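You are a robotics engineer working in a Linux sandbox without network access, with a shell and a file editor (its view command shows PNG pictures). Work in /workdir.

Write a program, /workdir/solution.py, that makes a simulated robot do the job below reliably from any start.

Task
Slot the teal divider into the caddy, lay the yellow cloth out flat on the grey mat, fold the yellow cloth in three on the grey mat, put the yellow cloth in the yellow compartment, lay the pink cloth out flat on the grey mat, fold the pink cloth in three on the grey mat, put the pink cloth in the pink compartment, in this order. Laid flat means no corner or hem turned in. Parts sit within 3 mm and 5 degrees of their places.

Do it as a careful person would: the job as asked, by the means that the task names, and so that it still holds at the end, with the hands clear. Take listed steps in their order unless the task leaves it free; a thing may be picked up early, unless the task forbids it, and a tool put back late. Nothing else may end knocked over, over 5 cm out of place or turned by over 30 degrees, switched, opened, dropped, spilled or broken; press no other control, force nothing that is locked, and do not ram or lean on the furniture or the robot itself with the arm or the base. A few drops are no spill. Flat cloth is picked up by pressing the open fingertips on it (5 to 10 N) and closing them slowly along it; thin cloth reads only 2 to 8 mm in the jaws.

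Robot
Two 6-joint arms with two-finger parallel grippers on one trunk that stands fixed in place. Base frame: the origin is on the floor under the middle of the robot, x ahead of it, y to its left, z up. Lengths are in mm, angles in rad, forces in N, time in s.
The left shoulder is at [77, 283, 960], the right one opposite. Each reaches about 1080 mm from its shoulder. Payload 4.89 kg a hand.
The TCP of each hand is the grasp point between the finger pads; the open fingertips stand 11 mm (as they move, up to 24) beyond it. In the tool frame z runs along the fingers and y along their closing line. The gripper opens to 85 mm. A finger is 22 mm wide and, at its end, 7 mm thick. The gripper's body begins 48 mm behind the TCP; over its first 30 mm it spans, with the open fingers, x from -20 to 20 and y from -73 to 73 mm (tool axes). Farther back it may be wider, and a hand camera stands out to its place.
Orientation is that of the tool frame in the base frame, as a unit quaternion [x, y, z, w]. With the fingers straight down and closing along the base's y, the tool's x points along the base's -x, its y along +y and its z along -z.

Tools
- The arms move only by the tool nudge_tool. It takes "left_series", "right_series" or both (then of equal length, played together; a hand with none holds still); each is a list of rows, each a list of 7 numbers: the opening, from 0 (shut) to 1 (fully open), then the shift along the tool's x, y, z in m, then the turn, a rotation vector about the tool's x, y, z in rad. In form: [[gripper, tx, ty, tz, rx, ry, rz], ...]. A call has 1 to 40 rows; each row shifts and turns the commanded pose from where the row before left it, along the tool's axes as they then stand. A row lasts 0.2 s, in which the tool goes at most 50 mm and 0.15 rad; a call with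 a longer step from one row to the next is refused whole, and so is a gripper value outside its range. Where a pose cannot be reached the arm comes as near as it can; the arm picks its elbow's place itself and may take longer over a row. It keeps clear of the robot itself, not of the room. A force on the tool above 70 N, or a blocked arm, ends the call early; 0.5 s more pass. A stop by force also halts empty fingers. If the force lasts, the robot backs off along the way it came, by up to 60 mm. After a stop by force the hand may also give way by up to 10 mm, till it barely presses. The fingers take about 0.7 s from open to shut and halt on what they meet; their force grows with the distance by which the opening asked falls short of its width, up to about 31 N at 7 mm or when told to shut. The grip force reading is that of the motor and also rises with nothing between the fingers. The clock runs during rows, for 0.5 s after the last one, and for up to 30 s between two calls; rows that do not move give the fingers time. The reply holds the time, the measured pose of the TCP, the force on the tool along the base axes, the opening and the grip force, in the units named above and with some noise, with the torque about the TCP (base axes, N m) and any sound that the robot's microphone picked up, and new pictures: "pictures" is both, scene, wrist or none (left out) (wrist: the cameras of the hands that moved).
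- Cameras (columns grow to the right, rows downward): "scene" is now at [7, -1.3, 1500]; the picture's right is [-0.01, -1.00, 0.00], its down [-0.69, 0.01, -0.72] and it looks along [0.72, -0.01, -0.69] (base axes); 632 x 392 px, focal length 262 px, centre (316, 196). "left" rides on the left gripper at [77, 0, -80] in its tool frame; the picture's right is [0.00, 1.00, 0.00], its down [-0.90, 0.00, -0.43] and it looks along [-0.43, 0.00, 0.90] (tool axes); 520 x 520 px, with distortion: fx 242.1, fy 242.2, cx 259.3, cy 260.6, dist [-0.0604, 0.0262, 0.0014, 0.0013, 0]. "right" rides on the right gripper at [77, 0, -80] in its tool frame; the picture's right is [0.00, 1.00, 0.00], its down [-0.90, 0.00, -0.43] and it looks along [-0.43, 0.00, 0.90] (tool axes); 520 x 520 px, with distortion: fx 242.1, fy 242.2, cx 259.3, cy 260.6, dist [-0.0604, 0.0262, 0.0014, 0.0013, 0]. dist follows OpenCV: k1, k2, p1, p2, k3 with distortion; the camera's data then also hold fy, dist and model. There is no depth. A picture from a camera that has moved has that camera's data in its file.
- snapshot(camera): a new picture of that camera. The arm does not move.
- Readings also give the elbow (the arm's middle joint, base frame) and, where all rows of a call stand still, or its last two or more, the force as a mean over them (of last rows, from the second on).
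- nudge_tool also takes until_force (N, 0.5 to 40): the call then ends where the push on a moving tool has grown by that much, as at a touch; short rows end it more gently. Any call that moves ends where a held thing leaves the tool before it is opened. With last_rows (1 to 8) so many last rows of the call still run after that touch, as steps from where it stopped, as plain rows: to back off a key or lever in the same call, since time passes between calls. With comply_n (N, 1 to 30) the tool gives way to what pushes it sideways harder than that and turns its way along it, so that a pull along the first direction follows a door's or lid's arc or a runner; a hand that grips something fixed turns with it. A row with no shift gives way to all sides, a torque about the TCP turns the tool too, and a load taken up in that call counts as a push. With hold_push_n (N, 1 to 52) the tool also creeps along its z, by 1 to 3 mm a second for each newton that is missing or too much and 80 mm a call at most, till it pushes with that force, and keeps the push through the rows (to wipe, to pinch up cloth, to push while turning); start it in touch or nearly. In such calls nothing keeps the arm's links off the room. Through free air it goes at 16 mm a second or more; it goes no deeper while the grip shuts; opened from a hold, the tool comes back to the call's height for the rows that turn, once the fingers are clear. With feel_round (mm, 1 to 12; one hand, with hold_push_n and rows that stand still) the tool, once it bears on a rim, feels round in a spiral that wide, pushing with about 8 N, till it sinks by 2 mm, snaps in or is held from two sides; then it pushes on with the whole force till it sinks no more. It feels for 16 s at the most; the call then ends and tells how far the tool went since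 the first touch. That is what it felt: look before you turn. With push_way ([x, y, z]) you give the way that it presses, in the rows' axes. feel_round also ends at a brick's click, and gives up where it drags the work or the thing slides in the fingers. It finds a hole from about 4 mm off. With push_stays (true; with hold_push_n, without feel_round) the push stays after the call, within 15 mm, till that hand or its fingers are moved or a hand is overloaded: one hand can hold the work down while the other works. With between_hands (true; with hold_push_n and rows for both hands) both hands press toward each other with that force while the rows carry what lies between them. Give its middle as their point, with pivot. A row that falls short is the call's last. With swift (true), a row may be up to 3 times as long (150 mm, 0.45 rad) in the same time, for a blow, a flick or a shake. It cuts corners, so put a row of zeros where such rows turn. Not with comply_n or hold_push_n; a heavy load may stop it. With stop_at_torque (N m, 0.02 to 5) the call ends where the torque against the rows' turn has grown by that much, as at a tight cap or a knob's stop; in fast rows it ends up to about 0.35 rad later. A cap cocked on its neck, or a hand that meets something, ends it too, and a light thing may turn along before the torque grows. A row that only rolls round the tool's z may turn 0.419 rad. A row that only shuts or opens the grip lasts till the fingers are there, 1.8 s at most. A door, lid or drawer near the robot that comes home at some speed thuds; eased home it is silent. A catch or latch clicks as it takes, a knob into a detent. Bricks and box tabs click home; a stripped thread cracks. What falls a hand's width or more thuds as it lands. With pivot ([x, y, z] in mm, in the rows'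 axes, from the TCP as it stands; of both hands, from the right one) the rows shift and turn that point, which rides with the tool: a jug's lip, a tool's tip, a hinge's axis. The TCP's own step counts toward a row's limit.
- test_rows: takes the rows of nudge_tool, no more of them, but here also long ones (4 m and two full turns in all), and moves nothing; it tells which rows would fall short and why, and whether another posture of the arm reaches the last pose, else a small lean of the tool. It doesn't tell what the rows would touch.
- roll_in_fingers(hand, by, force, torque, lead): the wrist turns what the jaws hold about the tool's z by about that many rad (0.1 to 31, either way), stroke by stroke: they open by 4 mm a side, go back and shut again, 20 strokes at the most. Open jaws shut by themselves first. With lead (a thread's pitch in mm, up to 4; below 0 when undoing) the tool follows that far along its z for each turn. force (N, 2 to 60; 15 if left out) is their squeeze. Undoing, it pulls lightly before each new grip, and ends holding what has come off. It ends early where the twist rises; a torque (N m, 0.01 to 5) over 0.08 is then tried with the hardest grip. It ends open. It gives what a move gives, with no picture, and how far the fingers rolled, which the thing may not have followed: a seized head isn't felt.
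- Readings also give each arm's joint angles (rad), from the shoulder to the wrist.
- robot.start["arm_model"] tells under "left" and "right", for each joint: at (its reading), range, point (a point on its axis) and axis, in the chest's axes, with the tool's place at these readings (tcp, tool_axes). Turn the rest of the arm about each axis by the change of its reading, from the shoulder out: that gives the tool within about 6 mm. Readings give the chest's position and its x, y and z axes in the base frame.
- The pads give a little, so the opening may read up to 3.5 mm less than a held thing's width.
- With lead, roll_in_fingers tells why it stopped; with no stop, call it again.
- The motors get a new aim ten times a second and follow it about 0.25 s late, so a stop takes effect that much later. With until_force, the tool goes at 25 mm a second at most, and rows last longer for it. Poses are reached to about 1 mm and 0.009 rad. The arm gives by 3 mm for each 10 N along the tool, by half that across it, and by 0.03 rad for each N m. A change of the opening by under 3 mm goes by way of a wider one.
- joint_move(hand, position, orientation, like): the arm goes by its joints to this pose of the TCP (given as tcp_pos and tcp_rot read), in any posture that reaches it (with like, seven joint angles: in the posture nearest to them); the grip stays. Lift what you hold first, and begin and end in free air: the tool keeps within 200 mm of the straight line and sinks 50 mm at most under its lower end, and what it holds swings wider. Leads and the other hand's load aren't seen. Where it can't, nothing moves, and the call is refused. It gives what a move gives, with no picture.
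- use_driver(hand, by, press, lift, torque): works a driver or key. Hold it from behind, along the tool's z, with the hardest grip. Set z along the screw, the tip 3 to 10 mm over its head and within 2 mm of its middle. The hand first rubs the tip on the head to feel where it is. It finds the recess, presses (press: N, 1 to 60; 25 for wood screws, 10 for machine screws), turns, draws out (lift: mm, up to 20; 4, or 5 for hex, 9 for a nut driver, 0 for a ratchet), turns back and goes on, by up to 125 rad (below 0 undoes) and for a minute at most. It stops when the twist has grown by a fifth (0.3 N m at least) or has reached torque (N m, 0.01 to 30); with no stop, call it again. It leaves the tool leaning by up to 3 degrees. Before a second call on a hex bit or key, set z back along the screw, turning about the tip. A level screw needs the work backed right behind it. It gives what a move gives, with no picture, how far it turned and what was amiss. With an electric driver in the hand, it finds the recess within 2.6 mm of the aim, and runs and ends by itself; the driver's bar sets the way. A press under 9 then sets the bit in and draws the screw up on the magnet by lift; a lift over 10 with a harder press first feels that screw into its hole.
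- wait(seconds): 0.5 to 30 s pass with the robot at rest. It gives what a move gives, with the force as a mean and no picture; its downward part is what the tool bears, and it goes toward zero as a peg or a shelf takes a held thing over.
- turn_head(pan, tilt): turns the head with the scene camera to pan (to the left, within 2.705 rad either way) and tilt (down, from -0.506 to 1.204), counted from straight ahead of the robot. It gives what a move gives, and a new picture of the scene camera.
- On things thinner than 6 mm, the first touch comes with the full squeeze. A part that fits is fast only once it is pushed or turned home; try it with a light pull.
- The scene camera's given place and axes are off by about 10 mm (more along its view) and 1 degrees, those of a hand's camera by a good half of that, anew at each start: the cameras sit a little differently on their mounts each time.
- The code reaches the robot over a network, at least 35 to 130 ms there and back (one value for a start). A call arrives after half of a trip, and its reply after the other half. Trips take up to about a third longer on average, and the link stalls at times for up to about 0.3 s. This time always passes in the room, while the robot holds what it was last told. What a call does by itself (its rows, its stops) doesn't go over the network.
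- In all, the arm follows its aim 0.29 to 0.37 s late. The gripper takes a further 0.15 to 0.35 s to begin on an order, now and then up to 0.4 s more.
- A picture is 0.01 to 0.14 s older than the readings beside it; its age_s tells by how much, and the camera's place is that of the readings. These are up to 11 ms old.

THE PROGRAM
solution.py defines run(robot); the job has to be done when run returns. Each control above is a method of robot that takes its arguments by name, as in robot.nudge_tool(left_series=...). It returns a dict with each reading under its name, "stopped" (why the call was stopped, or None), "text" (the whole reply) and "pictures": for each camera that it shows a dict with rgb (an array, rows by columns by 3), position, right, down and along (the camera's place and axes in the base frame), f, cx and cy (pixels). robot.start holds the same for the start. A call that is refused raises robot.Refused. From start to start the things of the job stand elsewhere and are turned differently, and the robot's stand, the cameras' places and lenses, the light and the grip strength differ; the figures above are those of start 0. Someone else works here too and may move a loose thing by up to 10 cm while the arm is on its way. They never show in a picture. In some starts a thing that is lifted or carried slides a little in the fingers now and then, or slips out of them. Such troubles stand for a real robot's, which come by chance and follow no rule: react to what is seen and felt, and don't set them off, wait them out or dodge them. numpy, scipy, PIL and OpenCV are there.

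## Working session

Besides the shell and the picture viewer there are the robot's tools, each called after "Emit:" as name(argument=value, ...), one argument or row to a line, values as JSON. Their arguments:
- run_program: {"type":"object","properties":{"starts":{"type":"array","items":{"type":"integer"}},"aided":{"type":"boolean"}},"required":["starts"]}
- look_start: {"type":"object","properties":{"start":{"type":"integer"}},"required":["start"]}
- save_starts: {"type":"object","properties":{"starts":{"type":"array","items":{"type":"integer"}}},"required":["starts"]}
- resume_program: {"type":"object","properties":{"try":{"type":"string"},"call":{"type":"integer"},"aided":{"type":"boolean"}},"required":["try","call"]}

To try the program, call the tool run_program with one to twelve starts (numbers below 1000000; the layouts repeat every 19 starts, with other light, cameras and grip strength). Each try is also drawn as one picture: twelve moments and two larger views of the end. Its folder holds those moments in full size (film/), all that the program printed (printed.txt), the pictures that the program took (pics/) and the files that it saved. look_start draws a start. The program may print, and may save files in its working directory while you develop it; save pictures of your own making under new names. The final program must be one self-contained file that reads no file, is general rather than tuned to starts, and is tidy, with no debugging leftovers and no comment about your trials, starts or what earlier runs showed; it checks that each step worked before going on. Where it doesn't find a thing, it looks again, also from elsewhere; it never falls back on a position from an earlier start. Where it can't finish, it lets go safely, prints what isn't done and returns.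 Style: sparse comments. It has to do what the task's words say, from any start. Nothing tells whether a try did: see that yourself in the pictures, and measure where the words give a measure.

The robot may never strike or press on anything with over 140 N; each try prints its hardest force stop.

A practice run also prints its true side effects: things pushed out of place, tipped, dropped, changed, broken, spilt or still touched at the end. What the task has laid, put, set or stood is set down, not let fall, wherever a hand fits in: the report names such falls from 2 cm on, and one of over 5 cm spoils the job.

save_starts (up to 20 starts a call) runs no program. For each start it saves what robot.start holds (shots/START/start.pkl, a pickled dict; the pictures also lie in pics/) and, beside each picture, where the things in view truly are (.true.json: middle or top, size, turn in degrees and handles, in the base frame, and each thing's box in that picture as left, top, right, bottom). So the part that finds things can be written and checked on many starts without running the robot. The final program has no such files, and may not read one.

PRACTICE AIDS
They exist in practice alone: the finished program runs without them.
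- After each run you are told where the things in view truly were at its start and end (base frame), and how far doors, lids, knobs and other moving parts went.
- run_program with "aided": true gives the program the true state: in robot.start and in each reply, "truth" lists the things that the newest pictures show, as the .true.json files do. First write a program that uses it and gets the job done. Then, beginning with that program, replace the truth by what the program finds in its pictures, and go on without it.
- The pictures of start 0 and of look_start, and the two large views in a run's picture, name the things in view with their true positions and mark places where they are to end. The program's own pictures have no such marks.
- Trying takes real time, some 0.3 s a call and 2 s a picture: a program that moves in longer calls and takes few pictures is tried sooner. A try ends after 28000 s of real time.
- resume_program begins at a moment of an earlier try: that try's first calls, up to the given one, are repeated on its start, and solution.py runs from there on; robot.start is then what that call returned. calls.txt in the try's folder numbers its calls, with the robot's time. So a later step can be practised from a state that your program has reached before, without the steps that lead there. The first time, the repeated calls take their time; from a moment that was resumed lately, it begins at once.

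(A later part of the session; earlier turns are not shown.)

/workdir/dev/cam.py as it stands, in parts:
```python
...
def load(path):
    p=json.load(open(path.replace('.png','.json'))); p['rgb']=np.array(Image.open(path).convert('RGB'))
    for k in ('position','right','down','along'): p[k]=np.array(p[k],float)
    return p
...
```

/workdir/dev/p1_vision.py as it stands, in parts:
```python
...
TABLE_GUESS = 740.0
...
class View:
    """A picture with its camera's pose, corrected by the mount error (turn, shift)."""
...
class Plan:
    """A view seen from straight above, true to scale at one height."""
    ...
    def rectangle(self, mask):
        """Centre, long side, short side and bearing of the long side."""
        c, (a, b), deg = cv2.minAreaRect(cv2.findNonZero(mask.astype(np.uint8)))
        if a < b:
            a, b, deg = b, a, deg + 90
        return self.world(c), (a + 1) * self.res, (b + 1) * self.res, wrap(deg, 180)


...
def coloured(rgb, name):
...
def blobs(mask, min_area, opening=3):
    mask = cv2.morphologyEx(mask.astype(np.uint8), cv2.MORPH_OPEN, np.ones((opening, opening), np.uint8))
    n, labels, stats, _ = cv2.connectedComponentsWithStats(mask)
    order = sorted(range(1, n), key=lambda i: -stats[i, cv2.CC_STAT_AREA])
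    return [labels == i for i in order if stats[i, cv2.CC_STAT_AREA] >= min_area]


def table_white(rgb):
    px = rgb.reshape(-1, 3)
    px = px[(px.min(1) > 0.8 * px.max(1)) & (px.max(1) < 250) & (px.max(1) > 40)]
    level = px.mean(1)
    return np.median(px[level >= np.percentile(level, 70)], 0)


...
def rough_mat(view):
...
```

```bash
cd /workdir; cat dev/p4_cloth.py
```

```text
# ---------------------------------------------------------------- the cloths

class Pincher:
    """Pinches, carries, lays down and draws cloth with one hand or both."""
    HELD = 0.8  # least opening that counts as cloth in the jaws

    def __init__(self, arms):
        self.arms = arms

    def pose(self, h, point, yaw, gap):
        """Keeps the closing line level; to reach far, the hand leans about that line and turns a little."""
        options = []
        for turn in (0, -15, 15, -30, 30, -45, 45):
            way = heading(yaw + turn)
            pose = self.arms.tips_at(h, point, yaw + turn, gap, way=way * np.sign(way @ self.arms.outward(h, point)))
            options.append((np.linalg.norm(pose.lean) + 0.35 * abs(turn), pose))
        return min(options, key=lambda o: o[0])[1]

    def hover(self, poses):
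        arms = self.arms
        arms.rise(poses, min(p.pos[2] for p in poses.values()) + 70)
        return arms.travel(**{h: [p.moved(110 * UP), p.moved(55 * UP)] for h, p in poses.items()})

    def press(self, hands, force, rows=10):
        self.arms.go(**{h: [self.arms.aim[h]] * rows for h in hands}, hold_push_n=force)

    def touch(self, poses, force, rows=10):
        """Sets the fingertips down; False if one of them met something above the cloth."""
        arms = self.arms
        arms.go(**{h: p.moved(4 * UP) for h, p in poses.items()}, step=12, until_force=4)
        self.press(poses, force, rows)
        heights = [arms.measured(h).tip[2] - p.tip[2] for h, p in poses.items()]
        log('  touch', np.array(heights), [(arms.force(h).round(1), arms.now[h + '_ft_torque']) for h in poses])
        return max(heights) < 14

    def slide_finger(self, h, way, gaps, shift=0 * UP):
        """Way points that move only the finger on the side `way`, while the other one stands still."""
        pose = self.arms.aim[h]
        line = pose.rot.apply([0, 1, 0])
        line = line * np.sign(line @ way)
        return [pose.but(gap=g).moved(line * (g - pose.gap) / 2 + shift * (k + 1) / len(gaps) + 0.01 * k * UP)
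                for k, g in enumerate(gaps)]

    def pinch(self, poses, ways, force=9, least=1.3):
        """Gathers the cloth under the fingertips from the side `ways`; a hand that misses tries further in."""
        arms, todo = self.arms, dict(poses)
        for _ in range(3):
            if not self.touch(todo, force):
                break
            arms.go(**{h: self.slide_finger(h, ways[h], [*np.arange(p.gap - 4, 0, -4), 0, 0, 0]) for h, p in todo.items()},
                    hold_push_n=force)
            arms.go(**{h: arms.aim[h].moved(10 * UP) for h in todo}, step=10)
            log('  pinched', [(h, arms.width(h)) for h in todo])
            todo = {h: p.moved(-5 * ways[h]) for h, p in todo.items() if arms.width(h) < least}
            if not todo:
                for h in poses:
                    arms.holding[h] = self.HELD
                return True
            arms.go(**{h: [p.moved(16 * UP)] * 3 for h, p in todo.items()})
        self.let_go(poses, 40)
        return False

    def let_go(self, hands, gap):
        arms = self.arms
        for h in hands:
            arms.holding[h] = None
        arms.go(**{h: [arms.aim[h].but(gap=gap)] * 3 for h in hands})
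        arms.go(**{h: arms.aim[h].moved(70 * UP) for h in hands}, step=25)

    def smooth_out(self, ways, gap, shifts):
        """Presses the pinches down, opens them toward `ways` and draws the cloth on by `shifts`."""
        arms = self.arms
        for h in ways:
            arms.holding[h] = None
        self.press(ways, 5, 6)
        arms.go(**{h: self.slide_finger(h, way, [*np.arange(5, gap, 5), gap, gap]) for h, way in ways.items()}, hold_push_n=5)
        if max(np.linalg.norm(s) for s in shifts.values()) > 1:
            arms.go(**{h: arms.aim[h].moved(s) for h, s in shifts.items()}, step=6, hold_push_n=3)
        arms.go(**{h: arms.aim[h].moved(70 * UP) for h in ways}, step=25)

    def draw(self, points, shifts, yaw):
        """Pins the cloth with shut fingertips and draws it along."""
        arms = self.arms
        poses = {h: arms.tips_at(h, p, yaw - 90 * SIDE[h]) for h, p in points.items()}
        self.hover(poses)
        if self.touch(poses, 3, 8):
            arms.go(**{h: arms.aim[h].moved(s) for h, s in shifts.items()}, step=8, hold_push_n=3)
        arms.go(**{h: arms.aim[h].moved(70 * UP) for h in points}, step=25)


class Cloth:
    GAP = 30.0
    HEM = 12.0  # of cloth left outside a pinch at an edge
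    V = {}

    def __init__(self, table, name):
        self.table, self.arms, self.name = table, table.arms, name
        self.fingers = Pincher(self.arms)
        self.mat = table.mat
        self.place = None
        self.drawn_nearer = False

    def on_mat(self, point, margin=0.0):
        return bool((abs(self.mat.local(point)) < MAT_SIDE / 2 - margin).all())

    def find(self):
        table = self.table
        sheet = table.search(lambda view: find_sheet(view, self.name, self.mat.centre, np.array([420, 650]),
                                                     self.mat.z + 10, table.caddy, 2.5), ((0, 0), (0, 250), (150, 100)))
        if sheet is None:
            raise Failed(f'the {self.name} cloth was not found')
        self.place = sheet.frame.centre

    def look(self):
        """The cloth as the nearer hand's camera sees it from above."""
        arms, mat = self.arms, self.mat
        for attempt in range(6):
            if self.place is None:
                self.find()
            h = 'left' if self.place[1] > mat.centre[1] + 90 else 'right'
            z = mat.z + (1 if self.on_mat(self.place) else 8)
            aside = Pose(at(self.place, mat.z + 220) + [-60, -330 * SIDE[h], 0], arms.aim[OTHER[h]].yaw)
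            arms.rise(HANDS, mat.z + 100)
            arms.travel(**{h: camera_on(at(self.place, z), 0, 330, 5), OTHER[h]: aside})
            sheet = find_sheet(arms.look(h), self.name, self.place, 260, z, self.table.caddy)
            if sheet is None:
                self.place = None
                continue
            centred = np.linalg.norm(at(sheet.frame.centre - self.place, 0)) < 70
            self.place = sheet.frame.centre
            if centred:
                show(self, sheet)
                return sheet
        raise Failed(f'the {self.name} cloth could not be seen')

    def unmoved(self, sheet, h):
        """Whether the outline under this hand still lies where it was seen."""
        plan = Plan(self.arms.look(h), self.arms.aim[h].tip, 60, sheet.plan.z, 2.0)
        differs = coloured(plan.rgb, self.name) != (sheet.covers(plan.grid) > 0.5)
        log('  unmoved', differs[tones(plan.rgb)[2] > 0.25].mean())
        return differs[tones(plan.rgb)[2] > 0.25].mean() < 0.3

    def is_flat(self, sheet, bluntest):
        return (np.sqrt(sheet.area) > 0.975 * CLOTH and sheet.sides().min() > 0.96 * CLOTH
                and all(sheet.corner_angle(*c) < bluntest and self.on_mat(sheet.corner(*c), 4) for c in CORNERS))

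    def take(self, sheet, poses, ways, **options):
        """Pinches at these poses; notes the line between the hands and how they are turned against it."""
        arms = self.arms
        self.fingers.hover(poses)
        if not self.unmoved(sheet, 'right') or not self.fingers.pinch(poses, ways, **options):
            return False
        a, b = (arms.aim[h].tip for h in HANDS)
        self.line, self.span = Frame(at((a + b) / 2, self.mat.z), bearing(a - b) - 90), np.linalg.norm(at(a - b, 0))
        return True

    def held_at(self, frame, u, z, lean=0.0, apart=0.0):
        """The hands' poses with the held line across a frame; the fingers lean along its u, or the wrists apart."""
        return {h: self.arms.tips_at(h, frame.point(u, SIDE[h] * self.span / 2, z), frame.yaw + self.turn[h], 0,
                                     (lean + apart * (-25 if h == 'left' else 12)) * frame.u) for h in HANDS}

    def follow(self, path, **options):
        return self.arms.go(**{h: [poses[h] for poses in path] for h in HANDS}, **options)

    def carry(self, frame, end, path, **options):
        """Moves the held line through (advance, height, lean of the fingers ahead) points toward this end of a frame."""
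        return self.follow([self.held_at(frame, end * u, z, end * lean) for u, z, lean in path], **options)

    def edge_poses(self, sheet, end):
        """Pinches across the edge at its two corners, with both fingertips on the cloth and clear of a tub's walls."""
        corners = {h: sheet.corner(end, SIDE[h]) for h in HANDS}
        edge = Frame(corners['right'], bearing(corners['left'] - corners['right']) - 90)
        walled = not self.on_mat(sheet.frame.centre)
        poses = {}
        for h in HANDS:
            for more in range(0, 40, 2):
                point = corners[h] - end * (self.HEM + 4 * walled + self.GAP / 2) * edge.u - SIDE[h] * (15 + more) * edge.v
                pose = self.fingers.pose(h, at(point, self.mat.z + 2 + 2 * walled), edge.yaw - 90 * SIDE[h], self.GAP)
                pads = [point + pose.rot.apply([x, y * (self.GAP / 2 + 3), 0]) for x in (-7, 7) for y in (-1, 1)]
                room = sheet.size[1] / 2 - abs(sheet.frame.local(point)[1])
                needed = 23 + 0.55 * np.linalg.norm(pose.lean) + 0.25 * abs(wrap(pose.yaw - sheet.frame.yaw + 90, 180))
                if sheet.covers(pads).min() > 0.5 and room >= walled * needed:
                    break
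            poses[h] = pose
            log('  take', h, corners[h], more, pose.yaw, pose.lean)
        return poses, edge

    def best_end(self, sheet):
        """The edge within reach that is longest and has the squarest corners."""
        def merit(end):
            corner = self.arms.tips_at('right', sheet.corner(end, -1), 90)
            return (min(sheet.squareness(end, side) for side in (-1, 1)) + sheet.edge_length(end) / 500
                    - (np.linalg.norm(corner.lean) > 55))
        return max((-1, 1), key=merit)

    def draw_nearer(self, sheet):
        """The left hand draws the near corners to where the right hand reaches them too."""
        self.arms.park('right')
        frame = sheet.frame
        for side in (-1, 1):
            corner = frame.local(sheet.corner(-1, side))
            point = frame.point(corner[0] + 14, side * min(side * corner[1] - 14, sheet.size[1] / 2 - 25))
            self.fingers.draw({'left': at(point, self.mat.z + 4)}, {'left': -105 * frame.u}, frame.yaw)
        self.drawn_nearer = True

    def lay(self, sheet, end):
        """Lifts the cloth by an edge, pulls that taut and draws the cloth out over the mat."""
        arms, mat = self.arms, self.mat
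        poses, edge = self.edge_poses(sheet, end)
        if end < 0 and np.linalg.norm(poses['right'].lean) > 22 and not self.drawn_nearer:
            self.draw_nearer(sheet)
            return False
        if not self.take(sheet, poses, {h: end * edge.u for h in HANDS}):
            return False
        self.turn = {h: poses[h].yaw - edge.yaw for h in HANDS}
        hang = CLOTH - self.HEM - self.GAP
        self.carry(self.line, end, [(-10, 50, 0), (-90, hang + 45, 0)], step=35)
        self.carry(mat, end, [(-150, hang + 45, 0)], step=40)
        self.span = CLOTH
        self.carry(mat, end, [(-150, hang + 45, 0)], step=4, until_force=self.V.get('taut', 1.5))
        self.span = np.linalg.norm(arms.aim['left'].tip - arms.aim['right'].tip) - 4
        log('  span', self.span)
        last = 150 - self.HEM - self.GAP
        self.carry(mat, end, [(-150, hang + 5, 0), (-105, hang - 35, 22), (0, hang / 2, 45), (last - 30, 36, 45), (last - 5, 24, 45)], step=30)
        self.carry(mat, end, [(last - 9, 9, 32), (last - 13, 6, 0)], step=8)
        self.fingers.smooth_out({h: end * mat.u for h in HANDS}, 40, {h: 13 * end * mat.u + 3 * SIDE[h] * mat.v for h in HANDS})
        self.place = mat.centre
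        return True

    def draw_edge(self, sheet, end):
        """Draws the two corners at this end apart and along the mat, which pulls the wrinkles out."""
        frame, mat = sheet.frame, self.mat
        points = {h: at(sheet.corner(end, SIDE[h]) - 13 * end * frame.u - 15 * SIDE[h] * frame.v, mat.z + 2) for h in HANDS}
        goals = {h: mat.point(147 if end > 0 else -134, SIDE[h] * (max(sheet.edge_length(end), CLOTH) / 2 - 14), 2) for h in HANDS}
        self.fingers.draw(points, {h: goals[h] - points[h] for h in HANDS}, frame.yaw)

    def spread(self, sheet):
        """Lays the cloth out anew while it has folds, and draws it to and fro while it has only wrinkles."""
        end, strokes = 0, 0
        for tries in range(self.V.get('tries', 12)):
            if end <= 0 and self.is_flat(sheet, 112 if tries < 5 else 120):
                return sheet
            on_mat = self.on_mat(sheet.frame.centre, 80) and np.sqrt(sheet.area) > 0.7 * CLOTH
            nearly = np.sqrt(sheet.area) > 0.925 * CLOTH and sheet.sides().min() > 0.86 * CLOTH
            best = self.best_end(sheet)
            whole = sheet.edge_length(best) > 0.94 * CLOTH and max(sheet.corner_angle(best, side) for side in (-1, 1)) < 115
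            if end and on_mat and nearly and strokes < 4 + (end > 0):
                end, strokes = -end, strokes + 1
                self.draw_edge(sheet, end)
            elif end and on_mat and not whole and strokes < 1:
                end, strokes = best, strokes + 1
                self.draw_edge(sheet, end)
            else:
                end, strokes = best * self.lay(sheet, best), 0
            sheet = self.look()
        raise Failed(f'the {self.name} cloth could not be laid flat')

    def fold(self, sheet):
        """Pinches the near crease and lays it on the far edge, so that three panels lie on each other."""
        arms, fingers, frame = self.arms, self.fingers, sheet.frame
        poses, goals = {}, {}
        for h in HANDS:
            near, far = (sheet.corner(end, SIDE[h]) for end in (-1, 1))
            point = near + (far - near) / 3 - self.V.get('recess', 0) / 1.5 * frame.u - 17 * SIDE[h] * frame.v
            for _ in range(20):
                if sheet.covers([point + 14 * SIDE[h] * frame.v + k * frame.u for k in (-20, 20)]).min() > 0.5:
                    break
                point = point - 2 * SIDE[h] * frame.v
            poses[h] = fingers.pose(h, at(point, self.mat.z + 2), frame.yaw - 90 * SIDE[h], self.GAP)
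            goals[h] = frame.point(frame.local(far)[0] - self.GAP / 2 + self.V.get('beyond', 0), frame.local(point)[1] + SIDE[h])
        if not self.take(sheet, poses, {h: -frame.u for h in HANDS}):
            return False
        starts = {h: at(arms.aim[h].tip, frame.z) for h in HANDS}
        self.follow([{h: arms.tips_at(h, starts[h] + share * (goals[h] - starts[h]) + z * UP, poses[h].yaw, 0,
                                      -lean * self.V.get('lean', 36) * frame.u, frame.u) for h in HANDS}
                     for share, z, lean in ((0.06, 24, 0), (0.25, 52, 0), (0.5, 62, 0.2), (0.78, 46, 0.6), (1, 12, 1))], step=12)
        log('  folded', [arms.aim[h].lean for h in HANDS])
        arms.holding = {h: None for h in HANDS}
        self.follow([{h: arms.aim[h].but(gap=g).moved(UP * g / 3) for h in HANDS} for g in (10, 20, 20, 20)])
        self.follow([{h: arms.tips_at(h, arms.aim[h].tip + z * UP + u * frame.u, poses[h].yaw, 20, arms.aim[h].lean, frame.u) for h in HANDS}
                     for u, z in ((26, 5), (34, 60))], step=10)
        self.place = frame.point(80, 0)
        return True

    def is_folded(self, sheet):
        width = sheet.area / sheet.size[1]
        return (0.28 * CLOTH < width < 0.41 * CLOTH and sheet.size[0] < 0.45 * CLOTH and 0.93 * CLOTH < sheet.size[1] < 1.12 * CLOTH
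                and all(self.on_mat(sheet.corner(*c)) for c in CORNERS))

    def compartment(self):
        """The compartment's floor, with u across it."""
        table = self.table
        side = table.yellow_side * (1 if self.name == 'yellow' else -1)
        return Frame(table.caddy.point(0, 65 * side), table.caddy.yaw + 90)

    def take_strip(self, sheet):
        """Pushes the lower crease and the upper hem together into the jaws, near both ends of the folded cloth."""
        frame, poses = sheet.frame, {}
        outline = frame.local(sheet.outline)
        gap, clear, tilt = self.V.get('gap', 36), self.V.get('clear', 3), self.V.get('tilt', 4)
        for h in HANDS:
            v = SIDE[h] * 110
            u = outline[abs(outline[:, 1] - v) < 11, 0].min()
            poses[h] = self.arms.tips_at(h, at(frame.point(u - clear + gap / 2, v), self.mat.z + 3), frame.yaw - 90, gap, tilt * frame.u)
        self.turn = {h: -90 for h in HANDS}
        self.drop = sheet.area / sheet.size[1] + clear - gap
        return self.take(sheet, poses, {h: -frame.u for h in HANDS})

    def hanging_length(self):
        """How far the cloth hangs down between the hands, as the head's camera sees it."""
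        a, b = (self.arms.aim[h].tip for h in HANDS)
        view = self.arms.look('scene')
        seen = coloured(view.sample(np.linspace(a, b, 40)[None, 4:-4] - np.arange(-40, 280, 4)[:, None, None] * UP), self.name)
        curtain(view, a, b)
        return 4 * (seen.mean(1) > 0.2).sum()

    def compartment_below(self, goal):
        """Whether the right camera sees the floor's far outer corner where it is expected."""
        view = self.arms.look('right')
        shares = [[coloured(view.sample(np.linspace(goal.point(*a), goal.point(*b), 20)[None]), self.name).mean()
                   for a, b in (((-60 + d, 0), (-60 + d, -120)), ((-45, -147 + d), (-10, -147 + d)))] for d in (12, -12)]
        log('  below', shares)
        return min(shares[0]) > 0.7 and max(shares[1]) < 0.3

    def turning(self, goal, z):
        """The way from above the mat to above the compartment; the left hand leans aside to make room."""
        line = self.line
        frames = [Frame(line.centre + t * (goal.centre - line.centre), line.yaw + t * (goal.yaw - line.yaw)) for t in np.linspace(0, 1, 6)]
        return [self.held_at(frame, 42, z, 0, min(k / 3, 1)) for k, frame in enumerate(frames)]

    def held_in(self, goal, u, z):
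        """Poses within the compartment; where the left hand has to lean far, it stays back and above the divider."""
        for back in range(0, 80, 4):
            left = self.held_at(goal, u + back, z, 0, 1)['left']
            lean = np.linalg.norm(left.lean)
            if lean < 52:
                break
        least = goal.z + 9 + 1.4 * max(lean - 27, 0)
        return {'left': left.moved(UP * max(least - left.tip[2], 0)), 'right': self.held_at(goal, u, z, 0, 1)['right']}

    def store(self, sheet):
        """Carries the folded cloth hanging from its long side and lays it down across the compartment."""
        arms, fingers, goal = self.arms, self.fingers, self.compartment()
        if not self.take_strip(sheet):
            return False
        self.span += 2
        self.carry(self.line, 1, [(6, 26, 0), (36, 60, 0), (42, 190, 0)], step=15)
        length = self.hanging_length()
        log('  hanging', length, self.drop)
        if length > CLOTH / 2:
            self.put_back()
            return False
        way = self.turning(goal, 140)
        arrived = self.follow(way, step=25)
        log('  carried', arrived, [arms.width(h) for h in HANDS], arms.aim['left'].lean)
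        if not arrived or not self.compartment_below(goal):
            self.follow(way[::-1], step=25)
            self.put_back()
            return False
        last = self.V.get('last', 47) - self.drop
        path = [self.held_in(goal, u, z) for u, z in ((44, self.drop + 4), (44 - 0.35 * self.drop, 0.55 * self.drop), (last, 9))]
        log('  lowered', self.follow(path[:1], step=15), self.follow(path[1:], step=8, until_force=4), arms.aim['left'].lean,
            [goal.local(arms.measured(h).tip).round().tolist() + [round(arms.measured(h).tip[2] - goal.z)] for h in HANDS])
        arms.holding['left'] = None
        arms.go(left=fingers.slide_finger('left', -goal.u, [8, 16, 22, 22, 22]))
        clear = arms.aim['left'].moved(-50 * arms.aim['left'].rot.apply(UP) + 30 * UP)
        arms.go(left=[clear, clear.moved(120 * goal.u + 50 * UP)], step=25)
        arms.go(right=arms.tips_at('right', arms.aim['right'].tip, arms.aim['right'].yaw))
        fingers.smooth_out({'right': -goal.u}, 26, {'right': 0 * UP})
        return True

    def put_back(self):
        """Draws whatever hangs from the hands out over the mat and lets go."""
        arms, mat = self.arms, self.mat
        hands = [h for h in HANDS if arms.holding[h] is not None]
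        for h in set(HANDS) - set(hands):
            arms.park(h)
        self.place = mat.centre
        if len(hands) == 2:
            self.carry(mat, -1, [(-140, 260, 0), (120, 10, 0)], step=25)
        elif hands:
            h, = hands
            arms.rise(hands, mat.z + 400)
            arms.go(**{h: [arms.tips_at(h, mat.point(u, 0, z), arms.aim[h].yaw) for u, z in ((150, 380), (150, 310), (-130, 10))]}, step=25)
        if hands:
            self.fingers.smooth_out({h: -mat.u for h in hands}, 40, {h: 0 * UP for h in hands})

    def view_caddy(self):
        """A picture of the caddy from above, which also updates where it stands."""
        arms, table = self.arms, self.table
        for _ in range(3):
            arms.rise(HANDS, self.mat.z + 110)
            arms.travel(left=Pose(self.mat.point(-60, 150, 250), arms.aim['left'].yaw))
            arms.travel(right=camera_at(table.caddy.point(-25, 0, 300), table.caddy.yaw, 12))
            view = arms.look('right')
            found = rough_caddy(view, self.mat.centre)
            if found is not None:
                fit = fit_caddy(view, *found)
                log('  caddy', table.caddy.local(found[0].centre), fit and table.caddy.local(fit.centre))
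                table.caddy = fit or found[0]
                return view
            table.find_caddy()
        raise Failed('the caddy could not be seen')

    def put_away(self):
        folded = False
        for _ in range(self.V.get('rounds', 4)):
            try:
                sheet = self.look()
                if not (folded and self.is_folded(sheet)):
                    folded = self.fold(self.spread(sheet))
                    self.view_caddy()
                elif self.store(sheet):
                    return
            except Slipped:
                self.put_back()
        raise Failed(f'the {self.name} cloth could not be folded and put away')
```

```bash
cd /workdir; cat dev/dbg.py dev/e16.py; ls runs | tail -20; ls runs/021_start40 | head -30
```

```text
np.set_printoptions(precision=2, suppress=True, linewidth=220)
_LOG = []
_ARMS = []


def log(*a):
    t = _ARMS[0].now.get('time_s', 0) if _ARMS else 0
    with open('log.txt', 'a') as f:
        print('%6.1f' % t, *[round(float(x), 2) if isinstance(x, (float, np.floating)) else x for x in a], file=f)


def truth(arms, name):
    t = [t for t in arms.robot.snapshot(camera='scene').get('truth', []) if name + ' cloth' == t['name']]
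    if t:
        c = np.array(t[0].get('corners', np.zeros((4, 3))))
        log('truth', t[0]['centre'], c.astype(int).tolist(), 'top', t[0].get('top_z'), 'sides', np.linalg.norm(c - np.roll(c, 1, 0), axis=1).round())


def oblique(arms, mat, yaw=90):
    arms.rise(HANDS, mat.z + 110)
    arms.travel(left=Pose(mat.point(0, 330, 260)), right=camera_on(mat.point(0, 0, 0), yaw, 330, 58))
    arms.look('right')

_LAYOUTS = [(760,-25,792,311),(660,-75,685,230),(760,-125,798,194),(710,25,797,307),(610,-75,644,258),(660,25,696,342),(660,-25,748,296),(710,-25,827,280),(610,-75,726,243),(710,-25,750,277),(660,25,762,319),(660,25,703,317),(710,75,774,375),(660,-25,734,298),(710,-75,722,210),(660,75,688,382),(610,-75,704,250),(760,25,791,314),(660,-75,779,207)]


def layout(robot):
    t = {t['name']: t.get('top') or t.get('centre') for t in robot.start['truth']}
    return int(np.argmin(np.linalg.norm(np.array(_LAYOUTS) - (t['grey mat'][:2] + t['wash tub'][:2]), axis=1)))


def thing(reply, name):
    return [t for t in reply['truth'] if t['name'] == name][0]


_N = [0]


def picture(plan, tag):
    _N[0] += 1
    cv2.imwrite('top%02d_%s.png' % (_N[0], tag), np.clip(plan.rgb * 215, 0, 255).astype(np.uint8).transpose(1, 0, 2)[::-1, ::-1, ::-1])


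def show(cloth, sheet):
    picture(sheet.plan, cloth.name)
    k = [(e, s) for e in (-1, 1) for s in (-1, 1)]
    log('SHEET', _N[0], cloth.mat.local(sheet.frame.centre).round(), round(sheet.frame.yaw), 'size', sheet.size.round(), 'side', round(np.sqrt(sheet.area)),
        'ang', [round(sheet.corner_angle(*c)) for c in CORNERS], 'sides', sheet.sides().round(),
        'top', [(t.get('top_z', 0) - 743, [round(np.linalg.norm(np.array(t['corners'])[:, :2] - sheet.corner(*c)[:2], axis=1).min()) for c in CORNERS])
                for t in getattr(cloth.arms, 'truth', []) if t['name'] == cloth.name + ' cloth' and len(t.get('corners', [])) == 4])


def _look(self, camera):
    reply = self.robot.snapshot(camera=camera)
    self.truth = reply.get('truth') or []
    return View(reply['pictures'][camera], self.mount[camera], self.white[camera])


Arms.look = _look


def in_caddy(cloth):
    arms, goal = cloth.arms, cloth.compartment()
    arms.rise(HANDS, goal.z + 110)
    arms.travel(left=arms.parking('left'))
    arms.travel(right=camera_on(goal.centre, 0, 330, 5))
    picture(Plan(arms.look('right'), goal.centre, 260, goal.z + 5), 'caddy')
    log('CADDY', [(Frame(goal.centre, goal.yaw - 90).local(t['corners']).round().astype(int).tolist(), t['top_z'] - 743) for t in arms.truth if t['name'] == cloth.name + ' cloth'])


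def curtain(view, a, b):
    _N[0] += 1
    u, z = np.meshgrid(np.arange(-260, 260.), np.arange(-260, 260.))
    rgb = view.sample((a + b) / 2 + u[..., None] * unit(b - a) - (z[..., None] + 80) * UP)
    cv2.imwrite('top%02d_curtain.png' % _N[0], np.clip(rgb * 215, 0, 255).astype(np.uint8)[..., ::-1])

def run(robot):
    arms = Arms(robot); _ARMS.append(arms)
    k = layout(robot)
    Cloth.V = {0: dict(), 12: dict(tilt=0), 7: dict(tilt=8), 2: dict(gap=30), 4: dict(gap=42), 6: dict(recess=8), 14: dict(recess=-6),
               5: dict(recess=14, clear=-4), 17: dict(taut=3), 13: dict(taut=3, lean=20, tilt=0, gap=30), 16: dict(taut=3, recess=8, tilt=8), 1: dict(taut=4, lean=45, recess=8, gap=42, tilt=0)}.get(k, {})
    log('VARIANT', k, Cloth.V)
    table = Table(arms)
    Divider(table).slot_in()
    for name in ('yellow', 'pink'):
        cloth = Cloth(table, name)
        try:
            cloth.put_away()
        except Failed as e:
            log('FAILED', e)
            return
        in_caddy(cloth)
020_start19
020_start21
020_start23
020_start24
020_start25
020_start26
020_start31
020_start33
021_start38
021_start39
021_start40
021_start42
021_start43
021_start44
021_start45
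021_start50
021_start51
021_start52
021_start54
021_start55
calls.txt
film
film.png
log.txt
pics
printed.txt
solution.py
```

```bash
cd /workdir; for s in 40 44 55; do echo == $s; head -40 runs/021_start$s/log.txt | cut -c1-200; cat runs/021_start$s/printed.txt | tail -8; done; ls runs/021_start40/pics; cat dev/off.py; cat dev/mock.py
```

```text
== 40
   0.0 VARIANT 2 {'gap': 30}
  15.8 calib left [-0.38 -0.59  0.18] [-0.    0.07  7.41] [ 818.82 -127.19  733.18] -0.52
  33.8 calib right [-0.62 -0.24 -0.31] [1.55 1.49 8.28] [ 760.66 -125.33  740.55] -0.02
  41.0   fit_caddy [ 765.87 -450.15    0.05  149.      8.79] 0.09 [60, 20, 57, 19]
  42.4   fit_caddy [ 766.55 -450.55   -0.01  149.21    8.74] 0.09 [60, 20, 20, 59, 20, 14]
  50.0   standing [1006.97 -159.57  767.05] 88.55 301.49
  59.1 closed 4.9 [0.05 0.22 0.92] [-0.01, 0.08, 0.0]
  64.7   fit_caddy [ 766.03 -450.39   -0.09  149.      8.89] 0.07 [30, 17, 37, 20]
    if self.enter(2.5 + 0.7 * (attempt % 3)) and self.press_home():
       ~~~~~~~~~~^^^^^^^^^^^^^^^^^^^^^^^^^^^
  File "solution.py", line 811, in enter
    self.measure_hold()
    ~~~~~~~~~~~~~~~~~^^
  File "solution.py", line 796, in measure_hold
    raise Failed('the held divider could not be seen')
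<run_path>.Failed: the held divider could not be seen
== 44
   0.0 VARIANT 6 {'recess': 8}
  15.9 calib left [-0.37  0.92 -0.17] [ 2.04 -3.87  2.24] [660.43 -25.83 740.09] -0.18
  32.2 calib right [-0.32 -0.1  -0.32] [ 0.06 -0.73  9.04] [658.96 -24.6  741.  ] -0.25
  39.4   fit_caddy [ 665.13 -349.03   -0.26  149.35    8.87] 0.1 [60, 20, 16, 53, 20, 20]
  40.8   fit_caddy [ 664.82 -349.15   -0.22  149.08    8.84] 0.09 [60, 20, 20, 58, 20, 14]
  48.0   standing [906.32 -57.03 767.5 ] -78.23 300.4
  57.4 closed 4.8 [ 0.11 -0.06  0.03] [-0.01, 0.03, -0.01]
  62.8   fit_caddy [ 664.79 -349.69   -0.23  149.      8.99] 0.06 [35, 17, 43, 20]
  68.0 seen [-0.48  0.   -0.23] [-1.73  0.01 -0.  ] -14.83 297.8
  76.6 seen [-1.91  0.01  0.34] [-1.73  0.01 -0.  ] -28.01 298.02
  76.6 far [18.75 -9.3 ] [ 0.4  0.  -0.5] [-0.02, 0.05, -0.02]
  78.2 wall [-3.3  0.6  1. ] [-0.02, -0.03, -0.05]
  86.6 seen [-0.92  0.   -0.11] [-1.73  0.01 -0.  ] -18.5 298.58
  86.6 near [ -1.07 -19.58] [0.1 0.1 3.5] [0.01, 0.58, -0.03]
  89.3 seen [-1.77  0.01  0.18] [ 2.37 -0.01  0.  ] -14.81 298.23
  97.9 seen [ 1.96 -0.01  0.43] [ 2.37 -0.01  0.  ] -5.59 298.64
  97.9 far [6.45 0.86] [1.  0.  3.4] [0.03, -0.56, 0.02]
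 101.2 seen [ 2.09 -0.01  0.01] [ 2.15 -0.01  0.  ] -14.41 298.26
 109.8 seen [ 1.28 -0.01  0.76] [ 2.15 -0.01  0.  ] -4.69 298.45
 109.8 far [5.96 1.26] [-1.3 -0.2  2.2] [0.0, -0.5, 0.0]
 120.8 SHEET 1 [  8. 338.] -13 size [192. 187.] side 171 ang [141, 86, 91, 91] sides [160. 173. 157. 185.] top [(46.0, [8, 4, 1, 2])]
 120.8   take left [761.85 386.78 749.  ] 8 -101.55 [0. 0. 0.]
 120.8   take right [724.85 205.78 749.  ] 10 78.45 [0.4  1.96 0.  ]
 125.0   unmoved 0.24
 126.4    stopped: stopped in row 2 (right hand): the force on the tool changed by as much as was asked; the commanded pose now lies on the row's line, as far along as the tool got
 129.2   touch [29.56 41.81] [(array([ 0.2, -0.3,  3.5]), [0.12, -0.19, -0.01]), (array([0.5, 2.8, 4.4]), [-0.52, 0.15, -0.05])]
 136.9 SHEET 2 [-12. 343.] -12 size [147. 191.] side 152 ang [134, 85, 66, 93] sides [134. 173. 131. 182.] top [(46.0, [8, 4, 27, 27])]
 136.9   take left [737.46 390.23 749.  ] 14 -102.05 [0. 0. 0.]
 136.9   take right [699.46 212.23 749.  ] 8 77.95 [0. 0. 0.]
 141.1   unmoved 0.12
 146.9   touch [1.35 0.45] [(array([-0.4, -0.6,  7.5]), [-0.01, 0.21, 0.01]), (array([-0. ,  1.5,  7. ]), [-0.05, 0.02, -0.01])]
 150.7   pinched [('left', 1.9), ('right', 1.7)]
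 159.7    stopped: stopped in row 9 (right hand): the force on the tool changed by as much as was asked; the commanded pose now lies on the row's line, as far along as the tool got
 159.7   span 179.92
 178.1 SHEET 3 [50. -6.] 0 size [226. 262.] side 221 ang [101, 94, 125, 103] sides [212. 258. 199. 212.] top [(24.0, [1, 1, 11, 5])]
 178.1   take left [612.96  97.4  742.  ] 2 -90.89 [0. 0. 0.]
 178.1   take right [ 608.96 -160.6   742.  ] 0 89.11 [0. 0. 0.]
 182.1   unmoved 0.06
 187.8   touch [0.35 0.45] [(array([-2. ,  1.3,  8.1]), [-0.02, 0.07, -0.01]), (array([-1.4, -1. ,  7.9]), [0.03, 0.1, -0.03])]
 191.6   pinched [('left', 2.0), ('right', 2.0)]
== 55
   0.0 VARIANT 17 {'taut': 3}
  17.2 calib left [0.14 0.83 0.05] [ 3.38  0.85 13.12] [760.09  25.64 740.73] 0.07
  33.3 calib right [-0.01 -0.14  0.36] [-2.95  4.7  11.69] [760.64  24.62 739.55] 0.18
  41.2   fit_caddy [ 766.32 -299.85    0.22  149.05    8.85] 0.1 [60, 20, 17, 47, 20, 20]
  42.5   fit_caddy [ 766.31 -300.05    0.16  149.05    8.84] 0.08 [60, 20, 20, 56, 20, 12]
  50.5   standing [1011.02  -75.94  766.05] 67.76 300.31
  59.9 closed 4.8 [ 0.22 -0.08  0.02] [0.01, 0.03, -0.01]
  66.2   fit_caddy [ 765.51 -299.89    0.23  149.      8.96] 0.1 [33, 17, 38, 20]
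  71.1 seen [ 1.88  0.01 -0.04] [0.65 0.   0.  ] -14.92 297.18
  79.5 seen [0.89 0.   0.55] [0.65 0.   0.  ] -26.2 297.68
  79.5 far [18.77 -7.46] [ 0.1 -0.4 -0.8] [-0.01, -0.02, 0.0]
  80.9 wall [-2.  -0.6 -0.6] [0.01, 0.04, 0.02]
  89.2 seen [0.34 0.   0.22] [0.65 0.   0.  ] -19.73 298.74
  89.2 near [ -0.62 -20.37] [-1.1  0.6  1.2] [-0.01, 0.42, -0.06]
  91.8 seen [1.26 0.   0.05] [2.31 0.01 0.  ] -14.44 297.56
 100.3 seen [2.29 0.01 0.28] [2.31 0.01 0.  ] -26.56 297.72
 100.3 far [19.96 -6.64] [ 0.5 -0.3 -1. ] [0.02, -0.02, 0.02]
 101.8 wall [0.  0.3 0.2] [-0.02, -0.01, 0.0]
 110.1 seen [2.2  0.01 0.18] [2.31 0.01 0.  ] -18.52 298.99
 110.1 near [ -0.66 -19.19] [0.8 1.1 2. ] [0.05, 0.4, -0.09]
 112.6 seen [3.15 0.01 0.53] [2.32 0.01 0.  ] -16.11 297.49
 121.1 seen [2.17 0.01 0.3 ] [2.32 0.01 0.  ] -24.97 297.54
 121.1 far [18.98 -6.02] [-0.2  0.5  0.1] [0.02, 0.02, -0.01]
 122.5 wall [-0.5 -0.1 -0.4] [-0.02, -0.01, -0.01]
 130.8 seen [1.92 0.01 0.46] [2.32 0.01 0.  ] -17.14 298.94
 130.8 near [ -0.37 -17.51] [ 0.7 -2.7  2.3] [-0.04, 0.36, -0.07]
 141.2 SHEET 1 [-51. 288.] 2 size [194. 189.] side 173 ang [146, 82, 90, 90] sides [161. 173. 160. 185.] top [(46.0, [8, 2, 3, 1])]
 141.2   take left [782.64 407.62 747.55] 8 -87.21 [0. 0. 0.]
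 141.2   take right [791.64 222.62 747.55] 20 92.79 [-1.07 21.97  0.  ]
 146.4   unmoved 0.3
 148.6    stopped: stopped in row 4 (right hand): the force on the tool changed by as much as was asked; the commanded pose now lies on the row's line, as far along as the tool got
 151.3   touch [ 2.23 17.63] [(array([0. , 2.5, 1.4]), [-0.22, 0.03, -0.04]), (array([ 0.1, -3. ,  5.8]), [-0.32, -0.03, -0.01])]
 158.4 SHEET 2 [-62. 291.] -2 size [172. 192.] side 158 ang [142, 86, 90, 107] sides [134. 174. 158. 190.] top [(45.0, [7, 2, 3, 21])]
 158.4   take left [624.6  404.97 747.55] 6 -89.34 [0. 0. 0.]
 158.4   take right [626.6  230.97 747.55] 0 90.66 [0. 0. 0.]
 162.2   unmoved 0.12
 167.7   touch [2.21 2.61] [(array([-0.6,  0.1,  8.2]), [-0.04, 0.18, 0.0]), (array([-0.1, -0.2,  8.1]), [-0.05, 0.08, 0.01])]
 171.3   pinched [('left', 1.4), ('right', 2.3)]
 179.2    stopped: stopped in row 10 (right hand): the force on the tool changed by as much as was asked; the commanded pose now lies on the row's line, as far along as the tool got
 179.2   span 192.02
000_left.json
000_left.png
000_right.json
000_right.png
000_scene.json
000_scene.png
002_scene.json
002_scene.png
003_scene.json
003_scene.png
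005_left.json
005_left.png
008_left.json
008_left.png
010_left.json
010_left.png
013_left.json
013_left.png
017_right.json
017_right.png
019_right.json
019_right.png
022_right.json
022_right.png
024_right.json
024_right.png
027_scene.json
027_scene.png
028_scene.json
028_scene.png
030_right.json
030_right.png
032_right.json
032_right.png
035_scene.json
035_scene.png
036_scene.json
036_scene.png
038_right.json
038_right.png
041_right.json
041_right.png
049_right.json
049_right.png
053_left.json
053_left.png
055_left.json
055_left.png
057_left.json
057_left.png
import sys,re,glob,json
sys.path.insert(0,'/workdir/dev')
import cam, numpy as np
np.set_printoptions(precision=2, suppress=True, linewidth=220)
exec(open('/workdir/dev/p1_vision.py').read())
exec(open('/workdir/dev/p2_motion.py').read())
def log(*a): print(*[round(float(x),2) if isinstance(x,(float,np.floating)) else x for x in a])
def calib(run):
    out={}
    for l in open(run+'/log.txt'):
        if ' calib ' in l:
            n=[float(x) for x in re.findall(r'-?\d+\.?\d*',l)][1:]
            h='left' if 'left' in l else 'right'
            mat=Frame(n[6:9],n[9])
            if ' W ' in l: w=np.array(n[10:13])
            else:
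                f=[f for f in sorted(glob.glob(run+f'/pics/*_{h}.png'))][1]
                w=table_white(Plan(View(cam.load(f)),mat.centre,220,mat.z,3.0).rgb)
            out[h]=(np.r_[np.radians(n[:3]),n[3:6]],w,mat)
    return out
def views(run,h,after=0,c=None):
    c=c or calib(run)
    for f in sorted(glob.glob(run+f'/pics/*_{h}.png')):
        if int(f.split('/')[-1][:3])>after: yield f,View(cam.load(f),c[h][0],c[h][1])
# dry run of the cloth moves on an ideal robot: catches exceptions, reports reach and arm clearance
import sys,os,pickle
os.chdir('/tmp'); sys.path.insert(0,'/workdir/dev')
src=open('/workdir/solution.py').read(); exec(src)
import cam
caps=open('/workdir/dev/caps.py').read(); exec(caps[caps.index('def links'):caps.index("if __name__")])
def log(*a): pass
def show(*a): pass
def curtain(*a): pass
class Mock:
    class Refused(Exception): pass
    def __init__(s):
        s.start=pickle.load(open('/workdir/shots/0/start.pkl','rb')); s.now=dict(s.start); s.rec=[]
    def nudge_tool(s,**kw):
        rows={h:kw[h+'_series'] for h in HANDS if h+'_series' in kw}
        for i in range(len(next(iter(rows.values())))):
            for h,r in rows.items():
                g,*t=r[i]; R=Rot.from_quat(s.now[h+'_tcp_rot'])
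                assert np.linalg.norm(t[:3])<0.0501 and np.linalg.norm(t[3:])<0.1501,(t,)
                s.now[h+'_tcp_pos']=(np.array(s.now[h+'_tcp_pos'])+R.apply(t[:3])*1000).tolist(); s.now[h+'_tcp_rot']=(R*Rot.from_rotvec(t[3:])).as_quat().tolist()
                s.now[h+'_grip_width']=max(g*85,2)
            s.rec.append({h:Pose.of(s.now[h+'_tcp_pos'],Rot.from_quat(s.now[h+'_tcp_rot']),0,s.now[h+'_grip_width']) for h in HANDS})
        return dict(s.now,stopped=None,time_s=0)
    def snapshot(s,camera): return s.start
    def turn_head(s,**k): return s.start
def rect(c,size,z=743):
    p=Plan.__new__(Plan); p.origin=np.array(c[:2],float)-260; p.res=1.; p.z=z
    m=np.zeros((520,520),bool); m[260-size[1]//2:260+size[1]//2,260-size[0]//2:260+size[0]//2]=1
    return Sheet(p,m)
def report(tag):
    rec=r.rec; r.rec=[]
    if not rec: return ''
    c=min(clear(p['left'],p['right']) for p in rec[::2]); sp=min(arms.spare_reach(h,p[h]) for p in rec for h in HANDS)
    far=max((p[h].pos-242*p[h].rot.apply(UP))[0] for p in rec for h in HANDS)
    return f"{tag}: clr {c[0]}{'' if c[0]>40 else c[1:]} reach {sp:.0f} wx {far-tab.mat.centre[0]:.0f} |"
Cloth.unmoved=lambda *a:True
if __name__=='__main__':
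  for k in map(int,sys.argv[1:]):
    r=Mock(); arms=Arms(r); L=_LAYOUTS[k]; tab=Table.__new__(Table); tab.arms=arms
    tab.mat=Frame((*L[:2],741),0); tab.caddy=Frame((L[0]+5,L[1]-325,745),0); tab.yellow_side=1; out=[]
    for name in ('yellow','pink'):
        c=Cloth(tab,name); arms.park(*HANDS); r.rec=[]; m=tab.mat
        c.lay(rect((L[2]+(-90 if name=='yellow' else 88),L[3]),(190,186),749),1 if name=='yellow' else -1); out.append(report('lay'))
        if name=='pink':
            c.lay(rect(m.centre,(260,260)),1);c.lay(rect(m.centre,(260,260)),-1); c.draw_edge(rect(m.centre,(260,260)),1); c.draw_edge(rect(m.centre,(260,260)),-1); out.append(report('relay'))
            c.fold(rect(m.point(-18,0),(260,260))); out.append(report('fold'))
        c.hanging_length=lambda:60; c.compartment_below=lambda g:True
        c.store(rect(m.point(68,0),(94,264))); out.append(report('store'))
    c.compartment_below=lambda g:False; c.store(rect(m.point(68,0),(94,264))); out.append(report('back'))
    arms.holding['left']=0.8; c.put_back(); out.append(report('one'))
    Cloth.hanging_length(c); Cloth.compartment_below(c,c.compartment()); c.is_folded(rect(m.point(68,0),(94,264))); c.best_end(rect(m.centre,(260,260))); c.is_flat(rect(m.centre,(260,260)),112)
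    print(k,*out)
```

```bash
cd /workdir; cat > /tmp/t.py <<'E'
exec(open('/workdir/dev/off.py').read())
import glob
run='runs/021_start40'
fs=sorted(glob.glob(run+'/pics/*_left.png'))[1:5]
vs=[View(cam.load(f)) for f in fs]
print(rough_mat(View(cam.load(run+'/pics/003_scene.png'))).centre)
m=rough_mat(vs[0]); print(m and (m.centre,m.yaw))
plan = Plan(vs[0], (750, 0), np.array([450, 600]), TABLE_GUESS, 3.0)
rgb = cv2.blur(plan.rgb, (3, 3)) / table_white(plan.rgb)
for b in blobs(coloured(rgb,'mat'),3000,7): print(plan.rectangle(b))
ims=[cv2.imread(f) for f in fs]
mk=cv2.resize(coloured(rgb,'mat').astype(np.uint8).T[::-1,::-1]*255,(520,390),interpolation=cv2.INTER_NEAREST)
mk=np.pad(np.dstack([mk]*3),((0,130),(0,0),(0,0)))
cv2.imwrite('v/a.png',np.vstack([np.hstack(ims[:3]),np.hstack([ims[3],mk,mk*0])]))
E
python3 /tmp/t.py; grep -h "calib" runs/02[01]_start*/log.txt | awk '{print $3,$0}' | cut -c1-130 | head -50
```

```text
[ 798. -126.  740.]
None
(array([ 795., -123.,  740.]), 327.0, 249.0, -90.0)
left   16.0 calib left [-0.18  0.11  0.52] [ 1.29  2.58 -5.52] [610.51 -74.49 740.99] 0.01
right   31.6 calib right [0.07 0.16 0.18] [0.37 6.47 7.61] [610.34 -75.5  740.51] 0.02
left   15.1 calib left [-0.01 -0.42  0.41] [7.27 0.8  0.64] [709.91  74.76 741.  ] -0.19
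right   30.8 calib right [ 0.72  0.21 -0.39] [-4.63 -0.   14.64] [711.06  75.19 740.13] 0.2
left   16.0 calib left [ 0.26  0.28 -0.19] [ 1.9  -4.98  0.43] [760.11 -23.95 741.3 ] -0.18
right   32.9 calib right [-0.64 -0.32 -0.44] [ 3.38  5.   -5.75] [761.12 -25.62 739.59] 0.31
left   17.5 calib left [-0.28 -0.09  0.2 ] [  1.45  -2.07 -11.67] [660.52 -74.41 741.9 ] 0.03
right   33.4 calib right [-0.11 -0.    0.19] [-0.92  0.27  4.9 ] [659.67 -75.89 739.84] 0.02
left   15.8 calib left [-0.38 -0.59  0.18] [-0.    0.07  7.41] [ 818.82 -127.19  733.18] -0.52
right   33.8 calib right [-0.62 -0.24 -0.31] [1.55 1.49 8.28] [ 760.66 -125.33  740.55] -0.02
left   16.8 calib left [ 0.24 -0.4  -0.  ] [-1.92 -2.17  5.89] [610.12 -76.61 739.16] -0.18
right   33.6 calib right [-0.23 -0.01  0.55] [-0.86 -2.21 -1.24] [609.78 -74.82 739.18] -0.26
left   18.0 calib left [0.54 0.06 0.04] [0.42 2.12 0.33] [659.11  25.07 741.31] 0.05
right   36.2 calib right [ 0.23 -0.08  0.52] [ 2.29 -0.83 -2.46] [660.97  25.69 739.8 ] 0.01
left   15.9 calib left [-0.37  0.92 -0.17] [ 2.04 -3.87  2.24] [660.43 -25.83 740.09] -0.18
right   32.2 calib right [-0.32 -0.1  -0.32] [ 0.06 -0.73  9.04] [658.96 -24.6  741.  ] -0.25
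left   15.9 calib left [0.03 0.85 0.23] [ 4.32 -0.27  2.86] [709.74 -25.03 741.5 ] -0.11
right   32.5 calib right [0.79 0.02 0.32] [-2.02  4.67  6.51] [710.87 -25.49 740.52] 0.03
left   15.1 calib left [-0.61  0.23  0.13] [-5.62  3.93 -1.52] [710.43  75.24 740.72] -0.02
right   30.6 calib right [-0.19  0.19 -0.09] [5.03 3.77 6.76] [709.99  74.05 740.92] -0.11
left   17.5 calib left [0.05 0.2  0.08] [-0.91  6.3  -5.53] [660.02 -25.68 740.8 ] 0.04
right   35.5 calib right [-0.2  -0.37 -0.38] [ 1.76 -4.13 -1.31] [660.08 -24.32 739.76] 0.05
left   18.2 calib left [0.02 0.43 0.21] [1.7  2.11 8.54] [710.75 -74.86 741.44] 0.22
right   36.2 calib right [ 0.31 -0.6  -0.18] [ 5.19  0.31 -5.39] [710.26 -73.57 739.78] 0.05
left   15.6 calib left [ 0.21 -0.61  0.09] [ 1.39 -2.16 -7.31] [611.32 -75.16 740.45] -0.37
right   32.7 calib right [-0.52  0.7   0.08] [ 0.63  4.86 -5.67] [609.24 -74.68 740.52] -0.04
left   17.2 calib left [0.14 0.83 0.05] [ 3.38  0.85 13.12] [760.09  25.64 740.73] 0.07
right   33.3 calib right [-0.01 -0.14  0.36] [-2.95  4.7  11.69] [760.64  24.62 739.55] 0.18
```

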